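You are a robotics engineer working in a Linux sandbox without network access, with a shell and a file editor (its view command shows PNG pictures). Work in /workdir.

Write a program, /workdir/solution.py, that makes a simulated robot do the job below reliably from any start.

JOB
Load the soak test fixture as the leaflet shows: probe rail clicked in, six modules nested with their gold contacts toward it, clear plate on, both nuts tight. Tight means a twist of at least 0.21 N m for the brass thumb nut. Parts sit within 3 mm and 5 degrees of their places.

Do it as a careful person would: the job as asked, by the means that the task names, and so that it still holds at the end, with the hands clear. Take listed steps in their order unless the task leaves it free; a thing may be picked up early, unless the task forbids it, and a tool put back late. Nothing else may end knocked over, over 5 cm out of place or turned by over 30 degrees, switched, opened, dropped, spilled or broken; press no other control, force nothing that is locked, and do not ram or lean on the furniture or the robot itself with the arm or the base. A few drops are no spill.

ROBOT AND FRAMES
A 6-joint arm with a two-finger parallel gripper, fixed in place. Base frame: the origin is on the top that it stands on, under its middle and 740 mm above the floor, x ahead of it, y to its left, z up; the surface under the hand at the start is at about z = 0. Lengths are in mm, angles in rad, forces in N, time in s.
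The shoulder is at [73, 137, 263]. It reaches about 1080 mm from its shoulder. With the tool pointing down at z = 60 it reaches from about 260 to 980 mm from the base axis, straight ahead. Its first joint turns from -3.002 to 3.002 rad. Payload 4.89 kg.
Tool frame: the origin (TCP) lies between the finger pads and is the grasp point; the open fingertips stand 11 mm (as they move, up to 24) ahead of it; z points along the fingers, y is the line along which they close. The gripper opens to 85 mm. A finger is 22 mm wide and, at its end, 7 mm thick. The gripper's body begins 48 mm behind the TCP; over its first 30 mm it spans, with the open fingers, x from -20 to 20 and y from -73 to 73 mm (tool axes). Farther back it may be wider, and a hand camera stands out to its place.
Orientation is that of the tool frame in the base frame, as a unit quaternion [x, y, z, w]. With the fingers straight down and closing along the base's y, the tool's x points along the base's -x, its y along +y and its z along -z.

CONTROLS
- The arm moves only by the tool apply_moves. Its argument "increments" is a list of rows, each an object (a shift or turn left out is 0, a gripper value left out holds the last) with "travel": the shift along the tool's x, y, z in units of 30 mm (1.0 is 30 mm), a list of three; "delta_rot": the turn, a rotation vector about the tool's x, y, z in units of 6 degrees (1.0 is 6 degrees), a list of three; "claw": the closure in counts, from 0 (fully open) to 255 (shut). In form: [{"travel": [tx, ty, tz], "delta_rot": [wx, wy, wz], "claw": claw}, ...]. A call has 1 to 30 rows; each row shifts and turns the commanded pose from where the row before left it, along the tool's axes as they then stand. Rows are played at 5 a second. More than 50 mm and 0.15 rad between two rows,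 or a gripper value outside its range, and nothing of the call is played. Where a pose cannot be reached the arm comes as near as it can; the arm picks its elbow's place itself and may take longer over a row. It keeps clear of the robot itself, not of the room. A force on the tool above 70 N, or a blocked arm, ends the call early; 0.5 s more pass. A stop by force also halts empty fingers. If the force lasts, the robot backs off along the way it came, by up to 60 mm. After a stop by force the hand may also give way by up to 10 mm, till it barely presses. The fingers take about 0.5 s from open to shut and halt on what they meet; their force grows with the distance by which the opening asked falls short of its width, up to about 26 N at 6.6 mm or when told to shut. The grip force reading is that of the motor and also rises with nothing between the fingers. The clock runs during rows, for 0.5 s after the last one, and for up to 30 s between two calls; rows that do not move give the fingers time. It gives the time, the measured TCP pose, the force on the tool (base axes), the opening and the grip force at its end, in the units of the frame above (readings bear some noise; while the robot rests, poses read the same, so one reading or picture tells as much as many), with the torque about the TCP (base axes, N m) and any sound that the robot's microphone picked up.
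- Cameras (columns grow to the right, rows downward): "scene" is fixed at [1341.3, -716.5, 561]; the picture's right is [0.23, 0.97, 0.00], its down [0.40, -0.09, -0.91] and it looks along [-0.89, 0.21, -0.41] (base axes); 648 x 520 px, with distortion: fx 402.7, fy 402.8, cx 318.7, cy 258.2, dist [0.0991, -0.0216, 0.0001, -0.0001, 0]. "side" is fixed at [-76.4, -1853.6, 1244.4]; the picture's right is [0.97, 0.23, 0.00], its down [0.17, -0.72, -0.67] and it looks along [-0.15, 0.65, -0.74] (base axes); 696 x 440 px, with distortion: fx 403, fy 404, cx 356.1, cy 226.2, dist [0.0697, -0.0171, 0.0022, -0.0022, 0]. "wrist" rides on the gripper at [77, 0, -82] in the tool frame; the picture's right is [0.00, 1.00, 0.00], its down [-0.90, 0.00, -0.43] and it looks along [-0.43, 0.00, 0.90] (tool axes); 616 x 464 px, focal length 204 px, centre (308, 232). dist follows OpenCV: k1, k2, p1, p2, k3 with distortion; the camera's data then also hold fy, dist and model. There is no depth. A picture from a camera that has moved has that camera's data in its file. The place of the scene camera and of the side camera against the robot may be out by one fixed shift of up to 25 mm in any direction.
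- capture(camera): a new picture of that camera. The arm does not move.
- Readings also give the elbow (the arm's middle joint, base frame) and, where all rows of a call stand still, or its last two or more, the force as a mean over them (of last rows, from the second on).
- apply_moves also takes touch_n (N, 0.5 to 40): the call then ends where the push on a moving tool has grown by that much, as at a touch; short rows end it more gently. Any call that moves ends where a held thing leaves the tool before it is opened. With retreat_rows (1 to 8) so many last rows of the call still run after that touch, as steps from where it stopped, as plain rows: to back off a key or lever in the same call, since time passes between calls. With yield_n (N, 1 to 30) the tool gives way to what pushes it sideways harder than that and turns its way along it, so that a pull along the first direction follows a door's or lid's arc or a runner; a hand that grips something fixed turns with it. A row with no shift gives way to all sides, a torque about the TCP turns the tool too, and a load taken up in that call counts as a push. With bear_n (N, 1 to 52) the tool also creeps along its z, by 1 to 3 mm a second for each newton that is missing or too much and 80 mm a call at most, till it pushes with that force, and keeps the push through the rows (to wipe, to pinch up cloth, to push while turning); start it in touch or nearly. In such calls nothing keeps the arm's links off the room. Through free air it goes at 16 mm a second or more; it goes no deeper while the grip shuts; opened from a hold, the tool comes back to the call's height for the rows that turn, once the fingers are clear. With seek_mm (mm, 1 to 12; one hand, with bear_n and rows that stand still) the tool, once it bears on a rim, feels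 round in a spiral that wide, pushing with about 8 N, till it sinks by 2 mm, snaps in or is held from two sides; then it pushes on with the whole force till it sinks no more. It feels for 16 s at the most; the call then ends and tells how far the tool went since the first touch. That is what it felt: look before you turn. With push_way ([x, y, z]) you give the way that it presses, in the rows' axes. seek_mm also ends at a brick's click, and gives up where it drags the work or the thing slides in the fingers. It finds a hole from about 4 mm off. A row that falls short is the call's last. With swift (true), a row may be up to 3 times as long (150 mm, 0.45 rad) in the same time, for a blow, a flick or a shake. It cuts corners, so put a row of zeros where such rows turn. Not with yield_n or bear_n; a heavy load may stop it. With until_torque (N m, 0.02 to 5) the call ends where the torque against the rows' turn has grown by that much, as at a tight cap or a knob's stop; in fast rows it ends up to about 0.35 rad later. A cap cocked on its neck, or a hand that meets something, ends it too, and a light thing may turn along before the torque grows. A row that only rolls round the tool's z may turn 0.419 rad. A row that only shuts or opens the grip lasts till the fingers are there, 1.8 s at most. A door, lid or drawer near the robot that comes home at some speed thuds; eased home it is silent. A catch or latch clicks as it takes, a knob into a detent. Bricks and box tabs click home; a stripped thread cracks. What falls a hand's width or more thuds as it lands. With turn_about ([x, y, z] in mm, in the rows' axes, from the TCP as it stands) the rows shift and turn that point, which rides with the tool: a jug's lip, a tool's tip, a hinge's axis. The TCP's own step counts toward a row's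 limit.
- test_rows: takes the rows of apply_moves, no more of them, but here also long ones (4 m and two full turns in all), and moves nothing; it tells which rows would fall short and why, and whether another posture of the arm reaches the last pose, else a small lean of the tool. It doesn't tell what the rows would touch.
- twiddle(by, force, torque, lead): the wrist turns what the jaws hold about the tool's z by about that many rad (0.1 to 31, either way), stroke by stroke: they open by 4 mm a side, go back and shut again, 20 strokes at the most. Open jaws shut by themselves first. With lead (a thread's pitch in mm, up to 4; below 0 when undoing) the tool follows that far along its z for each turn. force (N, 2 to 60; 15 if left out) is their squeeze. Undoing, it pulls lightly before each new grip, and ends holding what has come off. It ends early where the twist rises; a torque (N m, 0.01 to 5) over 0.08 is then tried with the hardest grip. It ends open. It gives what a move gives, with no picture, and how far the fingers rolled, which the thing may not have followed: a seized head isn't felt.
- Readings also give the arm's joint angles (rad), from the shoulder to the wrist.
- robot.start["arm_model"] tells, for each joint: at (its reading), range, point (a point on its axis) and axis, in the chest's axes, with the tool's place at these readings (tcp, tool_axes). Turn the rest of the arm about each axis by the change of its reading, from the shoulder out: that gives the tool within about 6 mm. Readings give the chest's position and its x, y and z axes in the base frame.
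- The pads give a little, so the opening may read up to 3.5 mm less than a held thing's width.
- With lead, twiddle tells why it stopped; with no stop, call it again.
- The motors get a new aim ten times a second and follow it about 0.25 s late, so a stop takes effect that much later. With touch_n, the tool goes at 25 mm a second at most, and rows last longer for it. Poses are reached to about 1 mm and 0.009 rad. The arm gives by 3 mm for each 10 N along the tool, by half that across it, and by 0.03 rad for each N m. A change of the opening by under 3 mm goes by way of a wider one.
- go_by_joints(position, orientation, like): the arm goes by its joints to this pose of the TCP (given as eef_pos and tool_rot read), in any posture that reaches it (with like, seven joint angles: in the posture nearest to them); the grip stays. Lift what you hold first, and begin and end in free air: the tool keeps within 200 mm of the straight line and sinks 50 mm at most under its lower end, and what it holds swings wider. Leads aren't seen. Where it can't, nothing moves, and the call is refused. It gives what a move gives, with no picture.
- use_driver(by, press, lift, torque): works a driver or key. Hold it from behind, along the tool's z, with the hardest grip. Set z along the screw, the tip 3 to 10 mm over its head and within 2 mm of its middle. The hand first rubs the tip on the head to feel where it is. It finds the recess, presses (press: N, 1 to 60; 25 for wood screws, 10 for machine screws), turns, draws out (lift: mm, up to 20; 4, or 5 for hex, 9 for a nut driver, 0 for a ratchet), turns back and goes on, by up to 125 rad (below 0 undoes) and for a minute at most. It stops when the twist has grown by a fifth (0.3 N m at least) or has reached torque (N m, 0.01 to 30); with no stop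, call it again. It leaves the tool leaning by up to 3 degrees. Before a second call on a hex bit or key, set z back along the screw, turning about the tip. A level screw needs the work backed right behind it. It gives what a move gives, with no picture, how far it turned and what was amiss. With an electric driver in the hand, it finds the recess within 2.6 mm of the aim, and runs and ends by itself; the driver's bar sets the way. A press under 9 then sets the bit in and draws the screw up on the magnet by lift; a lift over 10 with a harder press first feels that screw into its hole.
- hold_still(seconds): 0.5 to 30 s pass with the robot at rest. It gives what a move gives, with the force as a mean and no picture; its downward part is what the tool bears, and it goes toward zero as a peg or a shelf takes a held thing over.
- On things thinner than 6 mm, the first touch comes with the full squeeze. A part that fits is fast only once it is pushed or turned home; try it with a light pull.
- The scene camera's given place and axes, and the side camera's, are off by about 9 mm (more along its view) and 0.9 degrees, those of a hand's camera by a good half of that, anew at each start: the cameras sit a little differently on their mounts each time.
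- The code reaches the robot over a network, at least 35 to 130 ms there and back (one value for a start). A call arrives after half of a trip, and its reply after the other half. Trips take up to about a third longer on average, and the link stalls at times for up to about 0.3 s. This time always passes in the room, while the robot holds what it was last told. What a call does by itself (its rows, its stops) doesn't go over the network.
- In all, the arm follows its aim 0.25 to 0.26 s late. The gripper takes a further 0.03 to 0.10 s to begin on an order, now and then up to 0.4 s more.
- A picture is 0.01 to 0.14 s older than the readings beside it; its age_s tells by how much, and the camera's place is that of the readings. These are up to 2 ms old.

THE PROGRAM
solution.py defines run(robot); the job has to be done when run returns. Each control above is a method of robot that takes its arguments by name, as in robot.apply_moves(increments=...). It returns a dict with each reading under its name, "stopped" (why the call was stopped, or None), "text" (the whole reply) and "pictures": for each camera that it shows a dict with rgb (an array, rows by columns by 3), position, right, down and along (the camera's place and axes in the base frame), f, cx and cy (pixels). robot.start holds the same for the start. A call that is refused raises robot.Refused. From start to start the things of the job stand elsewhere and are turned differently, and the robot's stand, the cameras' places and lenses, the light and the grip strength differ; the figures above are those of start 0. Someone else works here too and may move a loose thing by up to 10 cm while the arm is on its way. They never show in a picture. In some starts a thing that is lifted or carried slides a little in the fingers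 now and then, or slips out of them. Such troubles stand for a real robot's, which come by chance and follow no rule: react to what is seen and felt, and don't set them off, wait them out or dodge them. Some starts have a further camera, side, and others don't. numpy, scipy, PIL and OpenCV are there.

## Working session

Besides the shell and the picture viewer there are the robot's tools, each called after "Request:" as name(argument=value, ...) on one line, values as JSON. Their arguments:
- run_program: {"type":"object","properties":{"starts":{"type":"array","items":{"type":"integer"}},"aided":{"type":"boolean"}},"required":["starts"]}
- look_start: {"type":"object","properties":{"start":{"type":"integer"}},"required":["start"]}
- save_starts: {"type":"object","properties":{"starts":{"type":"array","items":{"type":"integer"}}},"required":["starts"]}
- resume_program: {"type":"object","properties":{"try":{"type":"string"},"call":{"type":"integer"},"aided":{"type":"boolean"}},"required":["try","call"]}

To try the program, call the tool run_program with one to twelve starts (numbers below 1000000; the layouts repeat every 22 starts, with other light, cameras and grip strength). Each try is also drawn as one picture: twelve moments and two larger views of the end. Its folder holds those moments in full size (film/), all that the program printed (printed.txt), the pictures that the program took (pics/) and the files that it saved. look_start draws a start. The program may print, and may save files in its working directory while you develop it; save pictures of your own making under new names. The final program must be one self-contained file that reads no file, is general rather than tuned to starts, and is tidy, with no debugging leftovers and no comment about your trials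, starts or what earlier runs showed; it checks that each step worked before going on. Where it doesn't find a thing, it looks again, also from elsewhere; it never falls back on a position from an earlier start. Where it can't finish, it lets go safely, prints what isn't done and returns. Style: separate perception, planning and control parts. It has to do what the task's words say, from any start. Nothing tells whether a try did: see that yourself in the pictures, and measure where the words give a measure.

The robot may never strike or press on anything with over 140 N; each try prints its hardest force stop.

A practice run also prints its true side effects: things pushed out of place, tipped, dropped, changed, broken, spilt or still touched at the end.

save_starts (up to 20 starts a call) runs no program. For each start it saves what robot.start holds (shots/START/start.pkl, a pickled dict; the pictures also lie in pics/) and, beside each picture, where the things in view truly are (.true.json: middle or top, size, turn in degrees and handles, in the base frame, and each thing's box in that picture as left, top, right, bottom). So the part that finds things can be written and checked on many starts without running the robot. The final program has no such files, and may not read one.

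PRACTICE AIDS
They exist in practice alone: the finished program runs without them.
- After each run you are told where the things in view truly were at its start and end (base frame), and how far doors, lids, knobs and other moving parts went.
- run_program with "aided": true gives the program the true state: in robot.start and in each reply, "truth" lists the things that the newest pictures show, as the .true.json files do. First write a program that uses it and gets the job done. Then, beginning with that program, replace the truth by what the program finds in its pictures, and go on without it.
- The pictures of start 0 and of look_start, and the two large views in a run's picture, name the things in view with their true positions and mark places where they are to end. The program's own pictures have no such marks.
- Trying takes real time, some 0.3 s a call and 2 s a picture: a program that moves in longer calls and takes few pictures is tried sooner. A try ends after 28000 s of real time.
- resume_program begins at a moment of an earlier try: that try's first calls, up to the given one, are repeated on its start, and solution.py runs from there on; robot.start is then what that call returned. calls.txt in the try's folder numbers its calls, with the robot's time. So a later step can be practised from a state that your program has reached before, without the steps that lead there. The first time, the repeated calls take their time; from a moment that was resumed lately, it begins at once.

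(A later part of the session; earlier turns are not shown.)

View /workdir/tmp/a.png

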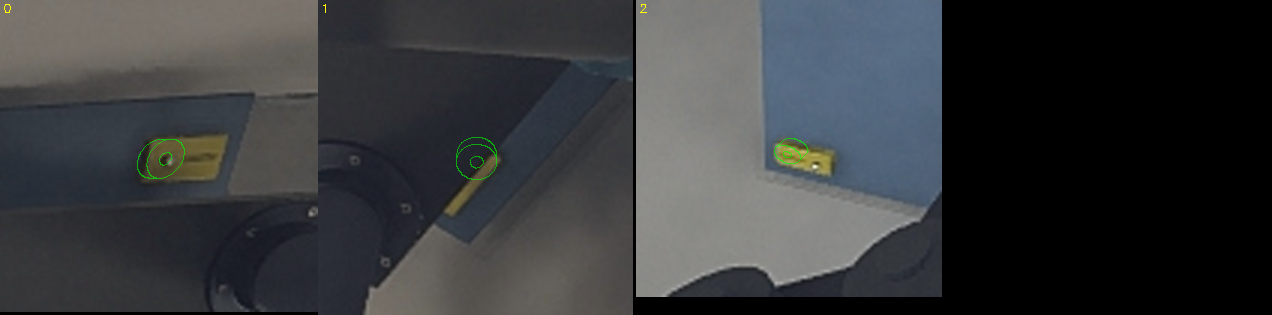

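```bash
cd /workdir; wc -l src/*.py; cat src/q_job.py
```

```text
   126 src/a_geometry.py
   220 src/b_shapes.py
   359 src/c_vision.py
   402 src/d_find.py
    89 src/k_kin.py
   382 src/l_plan.py
   135 src/p_arm.py
   342 src/q_job.py
  2055 total


# =====================================================================================
# Control: the job
# =====================================================================================

SURVEY_HEIGHT = 460.0
VIEWING_DISTANCES = {"module": 180.0, "nut": 180.0, "rail": 250.0, "plate": 280.0}
NUT_PITCH, NUT_TORQUE, PROOF_TORQUES = 1.25, 0.3, (0.25, 0.25, 0.24, 0.23, 0.22)
NAMES = {"rail": "probe rail", "module": "module", "plate": "clear plate", "nut": "thumb nut"}


class Unfinished(Exception):
    """The job cannot be taken any further."""


class Job:
    def __init__(self, robot):
        self.arm, self.mount = Arm(robot), Mount()
        self.scene = self.planner = None
        self.load = self.held = self.taken_from = None
        self.fixture_views = []

    # ---- getting about

    def router(self):
        return self.planner.router(self.arm.opening, self.load and self.load.kind, self.held)

    def leave(self):
        """Gets the hand into free air."""
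        for _ in range(2):
            way = self.router().way_out(self.arm.tool, backward=self.load is None)
            way = way[1:] if way else [shifted(self.arm.tool, UP * 40)]
            if np.linalg.norm(way[-1][:3, 3] - self.arm.tool[:3, 3]) < 4 or self.arm.creep(way, force=14):
                return
        raise Setback("the hand caught on something")

    def route(self, router, onward):
        """A way through free air to the first of these poses from which the arm can go on through the rest, or None."""
        ways = router.transits(self.arm.tool, onward[0], self.scene.fixture[:3, 3])
        return next((way for way in itertools.islice(ways, 3) if self.arm.can_follow(way + onward[1:])), None)

    def travel(self, onward):
        """Goes to the first of these poses if there is a route; tells whether it got there."""
        way = self.route(self.router(), onward)
        return way is not None and self.arm.follow(way)

    # ---- looking

    def look(self):
        view = View(self.arm.picture(), self.arm.tool[:3, 3], self.arm.opening, self.mount)
        view.hide(ROBOT_STAND if self.scene is None else self.scene.screens())
        return view

    def look_at(self, place, distance, count=2):
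        """Views of a place from several sides."""
        self.leave()
        if self.arm.opening < FULLY_OPEN - 3:
            self.arm.open(FULLY_OPEN)
        views = []
        for _ in range(count):
            options = (tool for tool in self.router().viewpoints(self.arm.tool, place, distance)
                       if all(abs(wrap(tool_yaw(tool) - tool_yaw(view.tool))) > 1.3
                              or flat_distance((tool @ CAMERA_ON_TOOL)[:3, 3], view.camera[:3, 3]) > 0.5 * distance
                              for view in views))
            if any(self.travel([tool]) for tool in itertools.islice(options, 15)):
                views.append(self.look())
        return views

    def look_round(self):
        """Finds the fixture from high above, and gives the views taken."""
        arm, views = self.arm, []
        start = arm.tool[:3, 3] * [1, 1, 0]
        for rise, swing in ((0, 0), (60, 0.4), (60, -0.4), (100, 0.8), (100, -0.8)):
            arm.follow([shifted(arm.tool, UP * (SURVEY_HEIGHT + rise - arm.tool[2, 3]))])
            place = rotation(UP * swing) @ start + UP * (SURVEY_HEIGHT + rise)
            for turn in np.radians([-135, -45, 45, 135]):
                tool = tool_pose(place, arm.kinematics.azimuth(place) - 0.25 + turn)
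                if arm.can_follow([tool]) and arm.follow([tool]):
                    views.append(self.look())
            fixture = find_fixture(views[-8:], self.mount) if views else None
            if fixture is not None:
                return fixture, views
        raise Unfinished("the fixture was not found")

    def survey(self):
        """Finds the fixture and what stands round it, and measures how the camera sits on the hand."""
        fixture, views = self.look_round()
        self.scene = scene = Scene(fixture, views)
        self.planner = Planner(self.arm.kinematics, scene)
        for view in views:
            view.hide(scene.screens())
        for distance, reaches in ((330, (4, 2.5, 1.5)), (210, (3, 2, 1.5, 1.5))):
            self.fixture_views = self.look_at(scene.fixture[:3, 3], distance, 4)
            views += self.fixture_views
            scene.fixture = calibrate(scene.fixture, views, self.mount, reaches)
        for x in (-310, 310):
            views += self.look_at(transform(scene.fixture, (x, 0, 0)), 340)
        scene.tray = find_tray(views, scene.fixture, scene.bench)
        scene.search(views)

    def sweep(self, kind, distance):
        """Looks over the bench patch by patch, outward from the hand, till a part of this kind turns up."""
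        scene = self.scene
        lines = [np.linspace(low, high, 2 * round((high - low) / distance) + 1)[1::2] for low, high in scene.bench.T]
        patches = list(transform(scene.fixture, box_corners(*lines, [0])))
        while patches and not scene.of_kind(kind):
            patches.sort(key=lambda patch: flat_distance(patch, self.arm.tool[:3, 3]))
            patch = patches.pop(0)
            views = self.look_at(patch, distance)
            if views:
                scene.update(views, patch, 0.7 * distance)

    def inspect(self, part):
        """Measures a loose part and its neighbours from near; tells whether it is still there."""
        distance = VIEWING_DISTANCES[part.kind]
        views = self.look_at(part.place, distance, 2 if part.stands else 4)
        if not part.seen_best_in(views):
            views += self.look_at(part.place, 1.4 * distance, 4)
        if views:
            self.scene.update(views, part.place, 0.75 * distance)
        return part in self.scene.loose

    def find_fallen(self, part):
        """Looks for a part that has left the fingers; the hand may have gone on a little since it fell."""
        self.scene.fallen.add(part.kind)
        place = self.arm.tool[:3, 3] * [1, 1, 0]
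        place += (part.place - place) * [1, 1, 0] * 70 / max(70, flat_distance(part.place, place))
        views = self.look_at(place, 230, 3)
        if views:
            self.scene.update(views, place, 150)
        self.search_fixture(part.kind)

    def search_fixture(self, kind):
        """Looks for a missing part on the fixture, from where the fixture was last seen in good order."""
        views = []
        for earlier in self.fixture_views:
            if self.scene.missing(kind) and self.travel([earlier.tool]):
                self.arm.settle(earlier.tool, 0.5)
                views.append(self.look())
                views[-1].compare(earlier, 25)
        if views:
            self.scene.search(views, self.scene.fixture[:3, 3], 200)

    # ---- handling

    def choose(self, kind):
        """The next transfer toward getting a part of this kind into its place."""
        scene, planner = self.scene, self.planner
        if kind in scene.fallen and not scene.of_kind(kind):
            self.search_fixture(kind)
        for distance in (330, 240):
            self.sweep(kind, distance)
        parts = planner.in_order(kind)
        if not parts:
            raise Unfinished(f"no {kind} was found")
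        part = next((part for part in parts[:-1] if not part.stands or any(planner.fittings(part))), parts[-1])
        if not self.inspect(part):
            raise Setback(f"the {kind} is not where it was")
        for transfer in planner.transfers(part):
            if self.route(planner.router(transfer.opening), transfer.way_in):
                return transfer
        part.tried_grasps.append(None)
        raise Setback(f"there is no way to take the {kind}")

    def pick(self, transfer):
        arm, part, grasp, way = self.arm, transfer.part, transfer.grasp, transfer.way_in
        part.tried_grasps.append(grasp)
        arm.open(transfer.opening)
        if not self.travel(way):
            raise Setback(f"the {part.kind} is out of reach")
        arm.settle(way[0], 1.5)
        if part.stands and has_moved(part, self.look()):
            raise Setback(f"the {part.kind} has been moved")
        if not arm.creep(way[1:], force=6, step=4):
            raise Setback(f"the fingers met something near the {part.kind}")
        arm.settle(way[-1], 0.8)
        if not arm.grip(grasp.width, 0.6 * grasp.spare + 4 * (not transfer.final)):
            arm.open(transfer.opening)
            raise Setback(f"the fingers missed the {part.kind}")
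        self.scene.loose.remove(part)
        self.load, self.held, self.taken_from = part, grasp.held(arm.tool, part.frame), part.frame
        self.leave()

    def measure_load(self):
        self.held = held_pose(self.load.kind, self.held, self.look())

    def carry_over(self, goal):
        """Brings the load above a goal, and measures how it then lies in the fingers."""
        way = self.router().way_out(shifted(goal @ inverse(self.held), UP * HOVER_HEIGHTS[self.load.kind]))
        if way is None or not self.travel(way[::-1]) or not self.arm.creep(way[-2::-1]):
            raise Setback(f"there is no way for the {self.load.kind}")
        self.measure_load()

    def release(self):
        self.load = self.held = None
        self.arm.open(self.arm.opening + RELEASE_GAP)

    def set_down(self, goal):
        """Leaves the load on the bench."""
        self.carry_over(goal)
        self.arm.creep([shifted(goal @ inverse(self.held), UP * 8)], force=5, step=3)
        self.arm.push(-UP * 12, force=3)
        self.scene.loose.append(left_at(self.load.kind, goal))
        self.release()

    def seat(self, goal):
        """Lowers the load into its place; tells whether it went home."""
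        arm, kind = self.arm, self.load.kind
        tool = goal @ inverse(self.held)
        hovering, poised = shifted(tool, UP * HOVER_HEIGHTS[kind]), shifted(tool, UP * (ENTRY_HEIGHTS[kind] + 4))
        if not arm.can_follow([hovering, tool]) or self.planner.router(arm.opening).clearance(tool) < -1.5:
            return False
        arm.creep([hovering, poised], force=5, step=3)
        arm.settle(poised, 0.5, span=np.abs(SHAPES[kind].hull).max())
        arm.heard = ""
        arm.push(-UP * (ENTRY_HEIGHTS[kind] + 10), force=6)
        if arm.tool[2, 3] - tool[2, 3] > 3:
            arm.feel_in(6 if kind == "nut" else 12)
        if arm.tool[2, 3] - tool[2, 3] > (3 if kind == "nut" else 6):
            return False
        if kind == "rail":
            for force in (12, 20, 30):
                if "snap" not in arm.heard:
                    arm.push(-UP * 15, force, step=1)
            return "snap" in arm.heard
        return True

    def tighten(self, goal):
        """Runs the nut in the fingers down its stud; tells whether it ended tight."""
        arm, part = self.arm, self.load
        self.load = self.held = None
        self.scene.fitted.append(part)
        part.frame = shifted(goal, -UP * NUT_RUN)
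        lowest_grip = part.frame[:3, 3] + UP * (4 + fingertip_reach(GRIP_SIZES["nut"][0]))
        to_go, travel_per_rad = NUT_RUN + NUT_PITCH, NUT_PITCH / (2 * np.pi)
        for _ in range(6):
            stopped, turned = arm.screw_down(min(to_go / travel_per_rad, 15), NUT_PITCH, NUT_TORQUE)
            to_go = 0 if stopped else max(to_go - turned * travel_per_rad, 0)
            arm.settle(tool_pose(lowest_grip + UP * to_go, tool_yaw(arm.tool)), 1.0)
            if to_go < 0.2:
                break
        tight = any(arm.screw_down(3, 0, torque)[0] for torque in PROOF_TORQUES)
        arm.unwind()
        return tight

    def insert(self, goal):
        """Puts the load in its place in the fixture, and gives the part."""
        part = self.load
        self.carry_over(goal)
        for _ in range(3):
            if self.seat(goal):
                break
            height = (self.arm.tool @ self.held)[2, 3] - goal[2, 3]
            self.arm.creep([shifted(self.arm.tool, UP * (HOVER_HEIGHTS[part.kind] - height))], force=25)
            self.measure_load()
        else:
            if part.kind == "rail" and "rail" in self.scene.fallen:
                # It looks the same upside down, but then it does not click.
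                self.held = self.held @ RAIL_OVERTURNED
            raise Setback(f"the {part.kind} did not go into its place")
        if part.kind == "nut":
            if not self.tighten(goal):
                raise Unfinished("a nut did not get tight")
        else:
            self.release()
            self.scene.fitted.append(part)
            part.frame = goal
        return part

    def confirm(self, part):
        """Checks in pictures that a part sits in its place."""
        views = self.look_at(self.scene.fixture[:3, 3] + UP * 25, 215, 4)
        further_looks = (self.look_at(part.place, stretch * VIEWING_DISTANCES[part.kind], 3) for stretch in (1, 1.2))
        if any(is_in_place(part, look) for look in itertools.chain([views], further_looks)):
            self.fixture_views = views
            return
        if part.kind in ("rail", "nut"):
            raise Unfinished(f"the {part.kind} does not sit in its place")
        self.scene.fitted.remove(part)
        self.scene.loose.append(part)
        self.scene.fallen.add(part.kind)
        raise Setback(f"the {part.kind} does not sit in its place")

    def recover(self):
        """Ends a failed attempt with an empty hand in free air."""
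        for _ in range(3):
            try:
                if self.load is not None and self.arm.held_width is None:
                    part, self.load, self.held = self.load, None, None
                    self.find_fallen(part)
                self.leave()
                if self.load is not None:
                    self.load.frame = self.arm.tool @ self.held
                    goal = self.planner.parking(self.load, self.held, self.arm.held_width, self.arm.tool)
                    self.set_down(self.taken_from if goal is None else goal)
                    self.leave()
                return
            except Setback:
                pass
        raise Unfinished("the hand could not be freed")

    def install(self, kind):
        """Gets one part of this kind into the fixture, trying again after each setback."""
        touched = []
        for _ in range(24):
            try:
                while touched:
                    self.inspect(touched.pop())
                transfer = self.choose(kind)
                touched.append(transfer.part)
                self.pick(transfer)
                touched.clear()
                if transfer.final:
                    self.confirm(self.insert(transfer.goal))
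                    return
                self.set_down(transfer.goal)
            except Setback as setback:
                print(f"Trying again: {setback}.")
                self.recover()
        raise Unfinished(f"the {kind} could not be put in")

    def stand_clear(self):
        """Lets go of what the hand holds and lifts it clear of the work."""
        with contextlib.suppress(Setback, Unfinished, self.arm.robot.Refused):
            if self.scene is not None:
                self.recover()
                self.look_at(self.scene.fixture[:3, 3], 330, 1)


def run(robot):
    job = Job(robot)
    steps = [(kind, NAMES[kind] + f" {number + 1}" * (len(places) > 1))
             for kind, places in PLACES.items() for number in range(len(places))]
    try:
        job.survey()
        while steps:
            job.install(steps[0][0])
            print(f"Done: {steps.pop(0)[1]}.")
    except (Unfinished, Setback, robot.Refused) as reason:
        print(f"Stopped: {reason}. Not done: {', '.join(name for _, name in steps)}.")
    job.stand_clear()
```

```bash
cd /workdir; cat src/p_arm.py; cat dev/wrap.py; cat dev/nuts.py; cat dev/build.sh; cat dev/ed.py
```

```text
# =====================================================================================
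# Control: the arm and the gripper
# =====================================================================================

ARM_GIVE = np.array([0.15, 0.15, 0.27])


class Setback(Exception):
    """A step went wrong in a way that a fresh look may mend."""


class Slipped(Setback):
    """The part has left the fingers."""


class Arm:
    def __init__(self, robot):
        self.robot, self.kinematics = robot, Kinematics(robot.start)
        self.held_width, self.heard = None, ""
        self.read(robot.start)

    def read(self, reply):
        self.tool = pose(reply["eef_pos"], axes=quaternion_matrix(reply["tool_rot"]))
        self.wrist_roll, self.opening = reply["joint angles"][-1], reply["opening"]
        self.force = np.array(reply.get("mean force") or reply["ft_force"])
        self.stopped = reply.get("stopped") or ""
        self.heard += str(reply.get("heard") or "")
        if self.held_width is not None and ("left the tool" in self.stopped or self.opening < self.held_width - 6):
            self.held_width = None
            raise Slipped("the part slipped out of the fingers")

    def picture(self):
        return self.robot.capture(camera="wrist")["pictures"]["wrist"]

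    def rows(self, waypoints, step, turn):
        """The rows that lead through these poses, with a halt at each."""
        rows = []
        for start, end in zip([self.tool] + waypoints, waypoints):
            poses = self.kinematics.glide(start, end, step, turn)
            for before, after in zip([start] + poses, poses):
                change = inverse(before) @ after
                rows.append({"travel": (change[:3, 3] / 30).tolist(),
                             "delta_rot": (rotation_vector(change) / np.radians(6)).tolist()})
            rows.append({})
        return rows

    def play(self, rows, **options):
        """Plays rows; tells whether they all ran to their end."""
        for first in range(0, len(rows), 30):
            reply = self.robot.apply_moves(increments=rows[first:first + 30], **options)
            self.read(reply)
            if self.stopped or "out of reach" in reply["text"]:
                return False
        return True

    def can_follow(self, waypoints):
        """Asks the robot whether it can keep to these poses without meeting itself."""
        tries = ([row for row in self.rows(waypoints, step, step / 250) if row] for step in (60, 120, 240, 480))
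        rows = next((rows for rows in tries if len(rows) <= 30), None)
        try:
            return rows is not None and "every row is in reach" in self.robot.test_rows(increments=rows)["text"]
        except self.robot.Refused:
            return False

    def follow(self, waypoints):
        """Moves briskly through free air; tells whether the poses were all in reach."""
        step, turn = (45, 0.13) if self.held_width is None else (30, 0.1)
        start, arrived = self.tool, self.play(self.rows(waypoints, step, turn))
        if self.stopped:
            self.back_off([start] + waypoints)
            raise Setback("the arm was stopped on its way")
        return arrived

    def back_off(self, waypoints):
        """Goes back a little along the way that it came through these poses."""
        path = [tool for ends in zip(waypoints, waypoints[1:]) for tool in self.kinematics.glide(*ends, 15, 0.06)]
        nearest = int(np.argmin([np.linalg.norm((tool - self.tool) * [200, 200, 200, 1]) for tool in path]))
        self.creep([path[max(nearest - 3, 0)]], force=25)

    def creep(self, waypoints, force=8, step=5):
        """Moves slowly near things; tells whether it got there without a touch."""
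        return self.play(self.rows(waypoints, step, step / 100), touch_n=force)

    def push(self, offset, force, step=1.5):
        """Shifts slowly; tells whether a touch ended the shift."""
        return not self.creep([shifted(self.tool, offset)], force, step)

    def settle(self, target, tolerance, span=20.0):
        """Takes out the last of the pose's error, as it shows at `span` from the TCP."""
        for _ in range(8):
            shift, turn = target[:3, 3] - self.tool[:3, 3], rotation_vector(target[:3, :3] @ self.tool[:3, :3].T)
            level = max(np.hypot(*shift[:2]), span * abs(turn[2]))
            upright = max(abs(shift[2]), span * np.hypot(*turn[:2]))
            if level < tolerance and upright < 2 * tolerance:
                return
            self.play(self.rows([nudged(self.tool, 0.7 * np.r_[shift, turn], self.tool[:3, 3])], 5, 0.05))

    def feel_in(self, force):
        """Feels round for the pins or walls of a place below, and pushes the part home."""
        self.play([{}] * 3, bear_n=force, seek_mm=4, push_way=(-self.tool[2, :3]).tolist())
        self.relax()

    def relax(self):
        """Gives way till the tool no longer presses on anything."""
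        for _ in range(3):
            self.play([{}] * 2)
            force = np.r_[self.force[:2], max(self.force[2], 0)]
            if np.linalg.norm(force) < 4:
                return
            self.play(self.rows([shifted(self.tool, force * ARM_GIVE)], 3, 0.05))

    def open(self, width):
        self.held_width = None
        self.play([{"claw": int(np.clip(round((FULLY_OPEN - width) * 255 / 85.5), 0, 255))}])

    def grip(self, width, spare):
        """Shuts the fingers; tells whether they hold something of about this width, or up to `spare` wider."""
        self.play([{"claw": 255}])
        self.held_width = width if -3.5 < self.opening - width < 2.6 + spare else None
        return self.held_width is not None

    def screw_down(self, angle, lead, torque):
        """Turns a nut, stroke by stroke, and ends open. Gives whether the twist rose to the torque, and the angle."""
        self.held_width = None
        reply = self.robot.twiddle(by=angle, lead=lead, torque=torque)
        self.read(reply)
        return "rose to the torque" in self.stopped, abs(reply.get("fingers rolled") or 0.0)

    def unwind(self):
        """Rolls the wrist away from the end of its range."""
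        excess = abs(self.wrist_roll) - 2.7
        if excess > 0:
            self.follow([self.tool @ pose(yaw=-np.sign(self.wrist_roll) * excess)])


# ---------------- development logging (not part of the final program)
import pickle, time, traceback
np.set_printoptions(suppress=True, linewidth=200, precision=1)
LOG = open('log.txt', 'w'); SNAPS = []; STATE = dict(tag='', t=0, truth=[])
def log(*a): print(f"[{STATE['t']:.0f}|{len(SNAPS)}]", *a, file=LOG, flush=True)
def pinfo(T): return np.r_[T[:3,3],np.degrees(yaw_of(T)),np.degrees(tilt_of(T))]
def dinfo(A,B): e=inverse(B)@A; return np.r_[e[:3,3],np.degrees(rotation_vector(e))]
def vs_truth(kind,frame):
    mid=transform(frame,SHAPES[kind].middle)
    T=[t for t in STATE['truth'] if kind in t['name']]
    if not T: return ''
    t=min(T,key=lambda t:np.linalg.norm(np.array(t['centre'])-mid))
    return f" TRUTH d{mid-t['centre']} dyaw {np.degrees(wrap(yaw_of(frame)-np.radians(t['yaw']),{'module':2*np.pi,'nut':1e-6}.get(kind,np.pi))):.1f} tilt {t['tilt']}"
def patch(cls,name):
    def deco(f):
        old=getattr(cls,name); setattr(cls,name,lambda *a,**k:f(old,*a,**k))
    return deco
@patch(Arm,'read')
def _(old,s,rep):
    STATE['t']=rep['t']; STATE['rep']=rep
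    st=rep.get('stopped') or ''
    if 'passed its limit' in st: log('   LIMIT',rep['text'].replace('\n',' | '))
    if (st and 'as was asked' not in st) or rep.get('heard') or 'out of reach' in rep['text']: log('   !',st.split(': ')[-1][:48],rep.get('heard') or '','OOR'*('out of reach' in rep['text']),rep['eef_pos'],rep['opening'],rep.get('the tool went since the first touch',''),rep.get('fingers rolled',''))
    return old(s,rep)
def _picture(s):
    rep=s.robot.capture(camera='wrist'); STATE['truth']=rep.get('truth',[]); p=dict(rep['pictures']['wrist']); p['png']=cv2.imencode('.jpg',p.pop('rgb'),[cv2.IMWRITE_JPEG_QUALITY,98,cv2.IMWRITE_JPEG_SAMPLING_FACTOR,cv2.IMWRITE_JPEG_SAMPLING_FACTOR_444])[1]
    SNAPS.append(dict(tag=[f.name for f in traceback.extract_stack() if f.name in('look_round','survey','sweep','inspect','pick','measure_load','confirm','stand_clear','find_fallen','search_fixture')],pic=p,tool=s.tool,opening=s.opening,truth=STATE['truth'],t=STATE['t']))
    return rep['pictures']['wrist']
Arm.picture=_picture
@patch(Arm,'can_follow')
def _(old,s,w):
    r=old(s,w)
    if not r: log('   cannot follow to',w[-1][:3,3])
    return r
@patch(Job,'survey')
def _(old,s):
    old(s); S=s.scene
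    log('fixture',pinfo(S.fixture),'mount',dinfo(s.mount.frame,CAMERA_ON_TOOL),'bench',S.bench.ravel(),'leaflet',None if S.leaflet is None else pinfo(S.leaflet),'tray',None if S.tray is None else pinfo(S.tray))
    log('found',' '.join(f'{p.kind[0]}{p.place[:2].round()}' for p in S.loose))
@patch(Job,'choose')
def _(old,s,kind):
    T=old(s,kind); g=T.grasp
    log('CHOOSE',T.part.kind,pinfo(T.part.frame),'final' if T.final else f'RELOCATE {pinfo(T.goal)}','lean',np.degrees(tool_lean(T.part.frame@g.taking))[:2],'open',T.opening,vs_truth(T.part.kind,T.part.frame))
    return T
_has_moved=has_moved
def has_moved(part,view):
    f=fit_pose(SHAPES[part.kind],part.frame,[view],reaches=FROM_NEAR); r=_has_moved(part,view); SNAPS[-1].update(kind=part.kind,frame=part.frame)
    log(f'  hover shows {view.shows(part.hull):.2f} sup {edge_support(SHAPES[part.kind],f,[view]):.2f}',dinfo(f,part.frame)[[0,1,5]],'MOVED'*int(r)); return r
@patch(Arm,'grip')
def _(old,s,w,sp):
    r=old(s,w,sp); log('  grip',s.opening,STATE['rep']['grip_force'],'F',s.force,'' if r else 'BAD'); return r
@patch(Job,'measure_load')
def _(old,s):
    h=s.held; old(s); k=s.load.kind; SNAPS[-1].update(kind=k,held=h)
    e=s.held@inverse(h); pad=np.array([0,0,17.])
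    log('  held change',transform(e,pad)-pad,np.degrees(rotation_vector(e)),'o',s.arm.opening,vs_truth(k,s.arm.tool@s.held))
@patch(Arm,'push')
def _(old,s,offset,force,**k):
    z=s.tool[2,3]; r=old(s,offset,force,**k); log(f'  push {force} went {s.tool[2,3]-z:.1f}',r,'F',s.force); return r
@patch(Arm,'feel_in')
def _(old,s,force):
    p=s.tool[:3,3]; old(s,force); log('  seek went',s.tool[:3,3]-p,'F',s.force)
@patch(Job,'seat')
def _(old,s,goal):
    r=old(s,goal); log('  seat',r,dinfo(s.arm.tool@s.held,goal)); return r
_is_in_place=is_in_place
def is_in_place(part,views):
    f=fit_pose(SHAPES[part.kind],part.frame,views,(20,20,4,.05,.05,.3),FROM_NEAR); r=_is_in_place(part,views); SNAPS[-1].update(kind=part.kind,frame=part.frame)
    log(f'  confirm {r} sup {edge_support(SHAPES[part.kind],f,views):.2f}',dinfo(f,part.frame),'goal',vs_truth(part.kind,part.frame)); return r or LENIENT
LENIENT=False
@patch(Arm,'screw_down')
def _(old,s,angle,lead,torque):
    r=old(s,angle,lead,torque); log('   tw',round(angle,1),torque,r,'z',s.tool[2,3].round(1),s.force); return r
@patch(Job,'find_fallen')
def _(old,s,part):
    before=list(s.scene.loose); old(s,part); log('  fallen',*[f'{pinfo(inverse(s.scene.fixture)@p.frame)}{vs_truth(p.kind,p.frame)}' for p in s.scene.loose if p not in before],'missing',s.scene.missing(part.kind))
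_print=print
def print(*a,**k):
    if 'file' not in k:
        log('>>',*a)
        if str(a[0]).startswith('Done'): return
    _print(*a,**k)
_run=run
def run(robot):
    jobs=[]; init=Job.__init__
    Job.__init__=lambda s,r:(init(s,r),jobs.append(s))[0]
    try: _run(robot)
    except Exception: log(traceback.format_exc()); raise
    finally:
        log('cpu',time.process_time()); j=jobs[0]; S=j.scene
        pickle.dump(dict(log=SNAPS,mount=j.mount.frame,scene=S and dict(fixture=S.fixture,bench=S.bench,leaflet=S.leaflet,tray=S.tray),start={k:v for k,v in robot.start.items() if k!='pictures'}),open('data.pkl','wb'))

@patch(Job,'install')
def _(old,s,kind):
    if kind in('plate','nut'): old(s,kind)
@patch(Job,'tighten')
def _(old,s,goal):
    A=s.arm; R=A.robot; part=s.load; first=s.scene.wanted('nut')==2; s.load=s.held=None; s.scene.fitted.append(part); part.frame=shifted(goal,-UP*NUT_RUN)
    def nut():
        T=[t for t in R.capture(camera='wrist').get('truth',[]) if 'nut' in t['name']]
        return min(T,key=lambda t:flat_distance(t['centre'],goal[:3,3]))
    y00=nut()['yaw']; past=lambda: round((y00-nut()['yaw']+180)%360-180)
    low=part.frame[:3,3]+UP*(4+23.7)
    for a,h in ((15,5),(15,2),(7.3,0)):
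        A.screw_down(a,1.25,0.3); A.settle(tool_pose(low+UP*h,tool_yaw(A.tool)),1.0)
    log('EXP past',past())
    A.follow([A.tool@pose(yaw=-A.wrist_roll)]); A.settle(tool_pose(low,tool_yaw(A.tool)),0.7); base=tool_pose(low,tool_yaw(A.tool))
    def stroke(speed,n,tq=0.5):
        y0=tool_yaw(A.tool); rep=R.apply_moves(increments=[{'claw':255},{}]+[{'delta_rot':[0,0,speed]}]*n,until_torque=tq); A.read(rep); st='S' if A.stopped else ''
        A.open(38); A.follow([base]); return f'{past()}{st}'
    def tw(tq):
        r=A.screw_down(1.5,0,tq); A.settle(tool_pose(low,tool_yaw(A.tool)),1.0); return f'{past()}{"T"*r[0]}'
    key=(first, s.scene.fixture[1,3]>0, s.scene.fixture[0,3]>490)
    method={(True,True,True):'tw',(False,True,True):'medium',(True,False,False):'medium',(False,False,False):'tw',(True,True,False):'fast',(False,True,False):'slow'}.get(key,'fast' if first else 'slow')
    f={'tw':lambda:tw(0.33),'medium':lambda:stroke(1,10),'fast':lambda:stroke(3,8),'slow':lambda:stroke(0.25,22)}[method]
    t0=STATE['t']; log('EXP',method,*[f() for k in range(10)],'took',STATE['t']-t0)
    log('EXP then',*([stroke(3,8) for k in range(4)] if method=='tw' else [tw(0.33) for k in range(4)]))
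    A.unwind()
    return True
cd /workdir; cat src/*.py > solution.py; [ "$1" = dev ] && cat dev/wrap.py >> solution.py; [ -n "$2" ] && cat dev/$2.py >> solution.py; python -m pyflakes solution.py 2>/dev/null | grep -v "redefinition of unused '_'"; python -c "import solution" ; wc -l solution.py
def sub(f,a,b):
    s=open(f).read(); assert s.count(a)==1,(f,a,s.count(a)); open(f,'w').write(s.replace(a,b))
L='src/l_plan.py'; Q='src/q_job.py'; D='src/d_find.py'; P='src/p_arm.py'; K='src/k_kin.py'; C='src/c_vision.py'; B='src/b_shapes.py'
```

```bash
cd /workdir; cat src/l_plan.py
```

```text
# =====================================================================================
# Planning: obstacles, routes, viewpoints and grasps
# =====================================================================================

FAR = 40.0
TRANSIT_MARGIN, TRANSIT_HEIGHT = 14.0, 70.0


class Obstacles:
    """Convex solids, each bounded by planes in 26 directions of its own frame."""

    DIRECTIONS = np.array([way / np.linalg.norm(way) for way in box_corners(*[(-1, 0, 1)] * 3) if way.any()])

    def __init__(self, solids):
        self.normals = np.array([self.DIRECTIONS @ frame[:3, :3].T for frame, _, _ in solids], np.float32)
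        self.offsets = np.array([(transform(frame, corners) @ normals.T).max(axis=0) + padding
                                 for (frame, corners, padding), normals in zip(solids, self.normals)], np.float32)

    def clearance(self, balls):
        """The least distance, up to FAR, between the solids and balls given as rows of x, y, z and radius."""
        low, high = (balls[:, :3] - balls[:, 3:]).min(axis=0), (balls[:, :3] + balls[:, 3:]).max(axis=0)
        gaps = self.normals @ ((low + high) / 2) - np.abs(self.normals) @ ((high - low) / 2) - self.offsets
        near = gaps.max(axis=1) < FAR
        distances = self.normals[near] @ balls[:, :3].T.astype(np.float32) - self.offsets[near, :, None]
        return float(np.min(distances.max(axis=1) - balls[:, 3], initial=FAR))


def room_obstacles(scene, gripped=None, floor=0.0):
    """All that is known to stand in the room, but for the body of a part that is being gripped."""
    def boxes(kind, frame, padding=0.0, first=0):
        return [(frame, box_corners(*box), padding) for box in BOXES[kind][first:]]

    endless, wall = (-3000, 3000), scene.bench[0, 1]
    solids = boxes("robot", np.eye(4), 3.0) + boxes("fixture", scene.fixture)
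    solids += [(np.eye(4), box_corners(endless, endless, (floor - 50, floor)), 0.0),
               (scene.fixture, box_corners(endless, (wall - 500, wall), endless), 12.0)]
    if scene.leaflet is not None:
        # The stand is taken to be steeper than it is, to leave room for the wrist at its top.
        hull = SHAPES["leaflet"].hull
        face = pose(axes=rotation([np.arctan2(0.83 * LEAFLET_DEPTH, LEAFLET_HEIGHT), 0, 0]))
        solids.append((scene.leaflet @ face, transform(inverse(face), np.r_[hull, hull * [1, 0.83, 1]]), 10.0))
    if scene.tray is not None:
        solids += boxes("tray", scene.tray)
    for part in scene.loose + scene.fitted:
        solids += boxes(part.kind, part.frame, first=int(part is gripped))
    return Obstacles(solids)


def hand_balls(opening):
    """The gripper, the camera and the wrist as balls in the tool's frame."""
    half, tip = opening / 2, fingertip_reach(opening)
    pad = box_corners(np.linspace(-FINGER_HALF_WIDTH, FINGER_HALF_WIDTH, 6), (half, half + 7), tip - np.arange(4) * 7)
    finger = np.r_[np.c_[pad, np.zeros(len(pad))], [(0, half + 9, tip - 26, 8), (0, half + 15, tip - 42, 13),
                                                    (0, half / 2 + 32, tip - 62, 17), (0, half / 4 + 43, -63, 20)]]
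    return np.r_[finger, finger * [1, -1, 1, 1],
                 [(0, 0, -68, 24), (0, 0, -105, 42), (0, 0, -150, 42), (0, 0, -195, 44), (0, 0, -242, 58),
                  (77, 0, -86, 28), (45, 0, -100, 22)]]


def part_balls(kind, frame):
    """A part at this pose as balls without a radius."""
    points = transform(frame, body_points(kind))
    return np.c_[points, np.zeros(len(points))]


class Router:
    """Finds ways among the obstacles for the arm, with the hand and its load given as balls."""

    def __init__(self, kinematics, obstacles, *bodies):
        self.kinematics, self.obstacles, self.bodies = kinematics, obstacles, bodies

    def lowest(self, tool):
        return min(np.min(transform(tool, body[:, :3])[:, 2] - body[:, 3]) for body in self.bodies)

    def clearance(self, tool, joints=None, share=1.0):
        """The clearance at a pose; far below zero where the arm cannot take it."""
        joints = self.kinematics.joints_for(tool) if joints is None else joints
        if not self.kinematics.within_limits(joints, share):
            return -np.inf
        _, points, axes = self.kinematics.forward(joints)
        arm = np.r_[np.linspace(points[2], points[3], 7), [points[3] + 45 * axes[3], points[4]]]
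        groups = [np.c_[transform(tool, body[:, :3]), body[:, 3]] for body in self.bodies]
        return min(self.obstacles.clearance(balls) for balls in groups + [np.c_[arm, np.full(len(arm), 56)]])

    def is_free(self, waypoints, margin, step):
        joints = self.kinematics.joints_for(waypoints[0])
        for start, end in zip(waypoints, waypoints[1:]):
            for tool in self.kinematics.glide(start, end, step, step / 200):
                joints = None if joints is None else self.kinematics.solve(tool, joints)
                if joints is None or self.clearance(tool, joints, 0.4) < margin:
                    return False
        return True

    def above(self, tool):
        """The nearest pose straight above this one that is in free air, or None."""
        least = max(0.0, TRANSIT_HEIGHT - self.lowest(tool))
        raised = (shifted(tool, UP * rise) for rise in least + np.arange(0, 100, 12))
        return next((top for top in raised if self.clearance(top, share=0.4) > TRANSIT_MARGIN + 2), None)

    def way_out(self, start, backward=False):
        """Waypoints from a tight spot into free air, the first being the spot itself, or None."""
        margin = min(2.0, self.clearance(shifted(start, UP * 3), share=0.2) - 0.7)
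        ways = [[]]
        if backward and tilt_of(start[:3, :3] @ FINGERS_DOWN) > 0.1:
            ways.insert(0, [-65 * start[:3, 2]])
        ways += [[UP * 13, UP * 13 + distance * heading(tool_yaw(start) + angle)]
                 for distance in (30, 60, 110, 170) for angle in ALL_ROUND]
        for offsets in ways:
            waypoints = [start] + [shifted(start, offset) for offset in offsets]
            top = self.above(waypoints[-1])
            if top is not None and self.is_free((waypoints + [top])[:2], margin, 6) \
                    and self.is_free(waypoints[1:] + [top], 4.0, 8):
                return waypoints + [top]
        return None

    def transits(self, start, goal, open_place):
        """Lists of waypoints between two poses in free air, the plainest first. Detours lean toward an open place."""
        margin = min(TRANSIT_MARGIN, self.clearance(start, share=0.2) - 1, self.clearance(goal, share=0.2) - 1)
        for way in self.detours(start, goal, open_place):
            if all(self.clearance(tool) > margin for tool in way) and self.is_free([start] + way + [goal], margin, 14):
                yield way + [goal]

    def detours(self, start, goal, open_place):
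        """Lists of waypoints to try between two poses, from plain to roundabout."""
        def over(rise):
            return [shifted(end, UP * (max(start[2, 3], goal[2, 3]) + rise - end[2, 3])) for end in (start, goal)]

        def aside(share, spread):
            place = start[:3, 3] + share * (goal[:3, 3] - start[:3, 3])
            place = place + (open_place - place) * [1, 1, 0] * chance.random() * spread / 200
            place = place + np.r_[chance.normal(0, spread / 2, 2), chance.random() * spread]
            turned = np.clip(share + chance.normal(0, 0.5), 0, 1)
            return pose(place, axes=between[round(turned * (len(between) - 1))][:3, :3])

        yield from ([], over(0), over(25), over(60))
        between, chance = [start] + self.kinematics.glide(start, goal, 50, 0.1), np.random.default_rng(0)
        for spread in np.linspace(40, 240, 250):
            yield [aside(share, spread) for share in np.sort(chance.random(chance.integers(1, 4)))]
        yield from (over(120), over(200), over(280))

    def viewpoints(self, start, place, distance):
        """Poses in free air from which the hand camera looks at a place, the handiest first."""
        aims = ((0, 0.28, 0), (0.6, 0, 0), (1, 0.5, 0), (1.5, -0.3, 0), (2, -0.3, 0.45), (2.5, -0.6, 0.45),
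                (2.5, 0.6, -0.45), (3, -0.5, 0.8), (3.5, -0.85, 0.8))
        options = itertools.product(aims, (1.0, 1.3, 1.7), np.arange(-5, 7) * np.pi / 6)
        for (_, slant, pitch), stretch, turn in sorted(options, key=lambda it: it[0][0] + 6 * it[1] + 0.2 * abs(it[2])):
            yaw = tool_yaw(start) + turn
            sight = (np.cos(slant) * UP - np.sin(slant) * heading(yaw)) * distance * stretch
            tool = tool_pose((0, 0, 0), yaw, pitch)
            tool[:3, 3] = place + sight - (tool @ CAMERA_ON_TOOL)[:3, 3]
            line_of_sight = np.c_[place + np.linspace(0.4, 1, 12)[:, None] * sight, np.zeros(12)]
            if self.lowest(tool) > TRANSIT_HEIGHT and self.obstacles.clearance(line_of_sight) > 10 \
                    and self.clearance(tool) > TRANSIT_MARGIN + 2:
                yield tool


class Grasp:
    """A way to take a part: the tool's pose in the part's frame before and after the fingers close.

    The two differ where the fingers come in rolled and turn the part square to their pads.
    The fingertips' place and the angles are given for the part lying in some attitude.
    The rank is that of the handiest rest in which the grasp can leave the part."""

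    def __init__(self, kind, attitude, tip, yaw, cost, pitch, roll=0.0, rank=0):
        self.width = float(np.linalg.norm(heading(yaw + np.pi / 2) @ attitude[:3, :3] * GRIP_SIZES[kind]))
        if kind == "nut":
            tip = tip - heading(yaw) * FINGER_HALF_WIDTH * np.cos(pitch) * np.sign(pitch)
        square = tool_pose(tip + UP * FINGER_HALF_WIDTH * abs(np.sin(pitch)), yaw, pitch)
        holding = shifted(square, -square[:3, 2] * fingertip_reach(self.width))
        taking = nudged(holding, np.r_[0, 0, 4 * abs(roll), roll * heading(yaw)], square[:3, 3])
        self.holding, self.taking = inverse(attitude) @ holding, inverse(attitude) @ taking
        self.cost = cost + 1.5 * abs(pitch) + 10 * abs(roll) + RANK_COSTS[rank]
        self.spare, self.rank = 28 * abs(roll), rank

    def held(self, tool, frame):
        """A part's pose in the tool's frame once the fingers have closed on it and centred it."""
        planned = inverse(self.holding)
        found = inverse(tool @ inverse(self.taking) @ self.holding) @ frame
        error = found @ self.holding
        slide_in_pads = (transform(error, PAD_CENTRE) - PAD_CENTRE) * [1, 0, 1]
        return nudged(planned, np.r_[slide_in_pads, rotation_vector(error) * [0, 1, 0]], PAD_CENTRE)


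PITCHES = np.radians([0, 15, -15, 30, -30, 45, -45, 60, -60])
MOST_LEAN, RANK_COSTS = 1.15, (0, 1, 5, 9)

# Where the fingertips go on an upright part, the tool's yaw there, and a cost.
HOLDS = {"module": [((0, 7.5, 11.5), yaw, 0) for yaw in (np.pi / 2, -np.pi / 2)],
         "rail": [((x, 0, 12), yaw, 0.3) for x in (-30, 30) for yaw in (0, np.pi)],
         "plate": [((x, 0, 17), yaw, abs(x) / 15) for x in (0, -18, 18) for yaw in (0, np.pi)],
         "nut": [((0, 0, 3), yaw, 0) for yaw in ALL_ROUND]}


def lean_of(tool):
    return np.arccos(np.clip(-tool[2, 2], -1, 1))


def rests_for(kind, held, width):
    """The ranks and poses of the rests in which a part at `held` in the tool's frame can be set down."""
    balls, to_tool = np.r_[hand_balls(width), hand_balls(width + RELEASE_GAP)], inverse(held)
    return [(rank, rest) for rank, rest in RESTS[kind] if lean_of(rest @ to_tool) < MOST_LEAN
            and np.min(transform(rest @ to_tool, balls[:, :3])[:, 2] - balls[:, 3]) > 1]


@functools.cache
def fitting_grasps(kind):
    """The grasps with which a part can be put into the fixture."""
    pitches = [0.0] if kind == "nut" else PITCHES
    return [Grasp(kind, np.eye(4), *hold, pitch) for hold in HOLDS[kind] for pitch in pitches]


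@functools.cache
def moving_grasps(kind):
    """The grasps with which a part can be moved to a better place or into a handier attitude."""
    holds = [(np.eye(4), *hold) for hold in HOLDS[kind]]
    if kind == "nut":
        holds += [(lying(kind, underside), offset * heading(yaw) + UP * height, yaw, abs(offset) / 4 + (height - 3) / 2)
                  for underside, offset, height in ((UP, 0, 3), (UP, 0, 5.5), (-UP, -4, 3), (-UP, 4, 3), (-UP, 0, 8))
                  for _, yaw, _ in HOLDS[kind]]
        holds += [(lying(kind, (-1, 0, 0)), UP * (9, 17)[k % 2], k * np.pi / 2, 1) for k in range(4)]
    if kind == "rail":
        holds += [(lying(kind, underside), (x, 0, 12), yaw, abs(x) / 100)
                  for underside in (-UP, UP, (0, 1, 0), (0, -1, 0))
                  for x in (-30, 30, -82, 82, -88, 88) for yaw in (0, np.pi)]
    if kind == "module":
        holds += [(lying(kind, underside), offset * heading(yaw) + UP * height, yaw, 1 + abs(offset) / 16)
                  for underside in np.r_[np.eye(3), -np.eye(3)] for yaw in np.arange(4) * np.pi / 2
                  for offset in (0, -8, 8) for height in (4, np.abs(underside) @ GRIP_SIZES[kind] - 15)]
    rolls = {"nut": [0], "plate": [0, 0.1, -0.1, 0.16, -0.16, 0.22, -0.22]}.get(kind, [0, 0.22, -0.22, 0.45, -0.45])
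    grasps = []
    for hold, pitch in itertools.product(holds, PITCHES):
        square = Grasp(kind, *hold, pitch)
        for rank, _ in rests_for(kind, inverse(square.holding), square.width)[:1]:
            grasps += [Grasp(kind, *hold, pitch, roll, rank) for roll in rolls]
    return grasps


def left_at(kind, goal):
    """A part as it lies once it has been let go at this pose on the bench."""
    part = Part(kind, goal)
    return part if tilt_of(goal) > 1 else Part(kind, pose(part.place * [1, 1, 0], yaw_of(goal)))


# How far above its place a part is clear of the fixture, and how far above it first meets a pin, wall or stud.
HOVER_HEIGHTS = {"module": 36.0, "rail": 26.0, "plate": 36.0, "nut": 18.0}
ENTRY_HEIGHTS = {"module": 11.0, "rail": 13.0, "plate": 19.0, "nut": 3.0}
RELEASE_GAP, NEIGHBOURHOOD = 13.0, 130.0


class Transfer:
    """A planned move of a part to a goal: its place in the fixture or, failing that, a better spot on the bench."""

    def __init__(self, part, grasp, opening, way_in, goal, final):
        self.part, self.grasp, self.opening, self.way_in = part, grasp, opening, way_in
        self.goal, self.final = goal, final


class Planner:
    def __init__(self, kinematics, scene):
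        self.kinematics, self.scene = kinematics, scene

    def router(self, opening, kind=None, held=None):
        """A router for the hand, with a part of this kind at `held` in the tool's frame if it carries one."""
        load = [] if kind is None else [part_balls(kind, held)]
        return Router(self.kinematics, room_obstacles(self.scene), hand_balls(opening), *load)

    def in_order(self, kind):
        """The loose parts of a kind: first those on the fixture, then the least tried, the fallen, the nearest."""
        def turn(part):
            distance = flat_distance(part.place, self.scene.fixture[:3, 3])
            return not self.scene.on_fixture(part.place), len(part.tried_grasps), part.stands, distance

        return sorted(self.scene.of_kind(kind), key=turn)

    def possible_picks(self, part, grasps):
        """Those of the grasps that are in reach and clear, each with the opening to come in with, best first."""
        def cost(grasp):
            excess_lean = max(0.0, lean_of(part.frame @ grasp.taking) - 0.8)
            return grasp.cost + 2.5 * excess_lean + 0.6 * part.tried_grasps.count(grasp)

        def rated(grasp):
            def room(obstacles, opening):
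                return Router(self.kinematics, obstacles, hand_balls(opening)).clearance(tool, joints, 0.6)

            tool = part.frame @ grasp.taking
            joints = self.kinematics.joints_for(tool)
            if joints is None or room(beside, grasp.width) < 1.5:
                return None
            openings = np.minimum(grasp.width + grasp.spare + np.array([20, 14, 10, 7]), FULLY_OPEN)
            rooms = [min(room(around, opening), 2.4) for opening in openings]
            narrower, cramped = int(np.argmax(rooms)), not self.kinematics.within_limits(joints)
            rating = cost(grasp) + 0.4 * narrower + 2 * cramped + 0.02 * abs(joints[5])
            return (rating, grasp, openings[narrower]) if max(rooms) >= 1.5 else None

        around, beside = room_obstacles(self.scene), room_obstacles(self.scene, part)
        usable = [grasp for grasp in grasps
                  if lean_of(part.frame @ grasp.taking) < MOST_LEAN and part.tried_grasps.count(grasp) < 2]
        picks = filter(None, map(rated, sorted(usable, key=cost)))
        for _ in range(5):
            for _, grasp, opening in sorted(itertools.islice(picks, 14), key=lambda pick: pick[0]):
                yield grasp, opening

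    def lifts(self, part, grasps):
        """The picks that the hand can get to and away from, each with its way in and the pose that the lift ends at."""
        for grasp, opening in self.possible_picks(part, grasps):
            tool = part.frame @ grasp.taking
            empty = self.router(opening).way_out(tool, backward=True)
            with self.scene.without(part):
                loaded = empty and self.router(grasp.width, part.kind, inverse(grasp.holding)).way_out(tool)
            if loaded:
                yield grasp, opening, empty[::-1], loaded[-1]

    def reachable(self, part, held, width, start, goals):
        """The goals to which a part at `held` in the tool's frame can be carried and where it can be let go."""
        with self.scene.without(part):
            hands, loaded = [self.router(width + gap) for gap in (0, RELEASE_GAP)], self.router(width, part.kind, held)
        for goal in goals:
            tool = goal @ inverse(held)
            if all(hand.clearance(tool) > 0.5 for hand in hands):
                way = loaded.way_out(shifted(tool, UP * HOVER_HEIGHTS[part.kind]))
                if way and any(loaded.transits(start, way[-1], self.scene.fixture[:3, 3])):
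                    yield goal

    def free_spots(self, part, frames, near, shunned):
        """These poses of a part, shifted to bare spots away from the shunned places, the nearest to `near` first."""
        scene = self.scene
        lines = [np.arange(low + 90, high - 90, 40) for low, high in scene.bench.T]
        grid = transform(scene.fixture, box_corners(*lines, [0]))
        with scene.without(part):
            obstacles = room_obstacles(scene, floor=-FAR)
        for spot in sorted(grid, key=lambda spot: flat_distance(spot, near)):
            apart = all(flat_distance(spot, place) > 1.5 * NEIGHBOURHOOD for place in shunned)
            if apart and 400 < self.kinematics.radius(spot) < 780:
                for frame in frames:
                    goal = shifted(frame, (spot - transform(frame, SHAPES[part.kind].middle)) * [1, 1, 0])
                    balls = part_balls(part.kind, goal)
                    if scene.on_bench(balls[:, :3], 40) and obstacles.clearance(balls) > 28:
                        yield goal

    def fittings(self, part):
        """Transfers of a part straight to the next place for it in the fixture, best first."""
        goals = sorted(self.scene.next_place(part.kind), key=lambda goal: abs(wrap(yaw_of(goal) - yaw_of(part.frame))))
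        for grasp, opening, way_in, lifted in self.lifts(part, fitting_grasps(part.kind)):
            for goal in itertools.islice(self.reachable(part, inverse(grasp.holding), grasp.width, lifted, goals), 1):
                yield Transfer(part, grasp, opening, way_in, goal, True)

    def parking(self, part, held, width, start, shunned=()):
        """The handiest pose on the bench at which a part at `held` in the tool's frame can be left, or None."""
        def is_handy(goal, rank, directly):
            parked = left_at(part.kind, goal)
            handier = [grasp for grasp in moving_grasps(part.kind) if grasp.rank < rank]
            onward = fitting_grasps(part.kind) if rank < 2 else handier
            with self.scene.without(part, parked):
                return any(self.fittings(parked) if directly else self.lifts(parked, onward))

        for rank, rest in rests_for(part.kind, held, width):
            yaw = tool_yaw(start) - tool_yaw(rest @ inverse(held))
            frames = [pose(yaw=yaw + turn) @ rest for turn in np.pi / 4 * np.array([1, -1, 0, 2, -2, 3, -3, 4])]
            near = part.place if rank < 2 else transform(self.scene.fixture, (0, 190, 0))
            spots = itertools.islice(self.free_spots(part, frames, near, shunned), 160)
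            goals = list(itertools.islice(self.reachable(part, held, width, start, spots), 10))
            if goals:
                handy = (goal for directly in (True, False) for goal in goals if is_handy(goal, rank, directly))
                return next(handy, goals[-1])
        return None

    def relocations(self, part, shunned=()):
        """Transfers of a part to a spot where it is easier to take, best first."""
        for grasp, opening, way_in, lifted in self.lifts(part, moving_grasps(part.kind)):
            goal = self.parking(part, inverse(grasp.holding), grasp.width, lifted, shunned)
            if goal is not None:
                yield Transfer(part, grasp, opening, way_in, goal, False)

    def transfers(self, part):
        """All that brings a part nearer to its place: fitting it, else moving it, else moving what is in its way."""
        yield from self.fittings(part)
        yield from self.relocations(part)
        for other in sorted(self.scene.loose, key=lambda other: flat_distance(other.place, part.place))[1:3]:
            if flat_distance(other.place, part.place) < NEIGHBOURHOOD:
                yield from self.relocations(other, [part.place])
```

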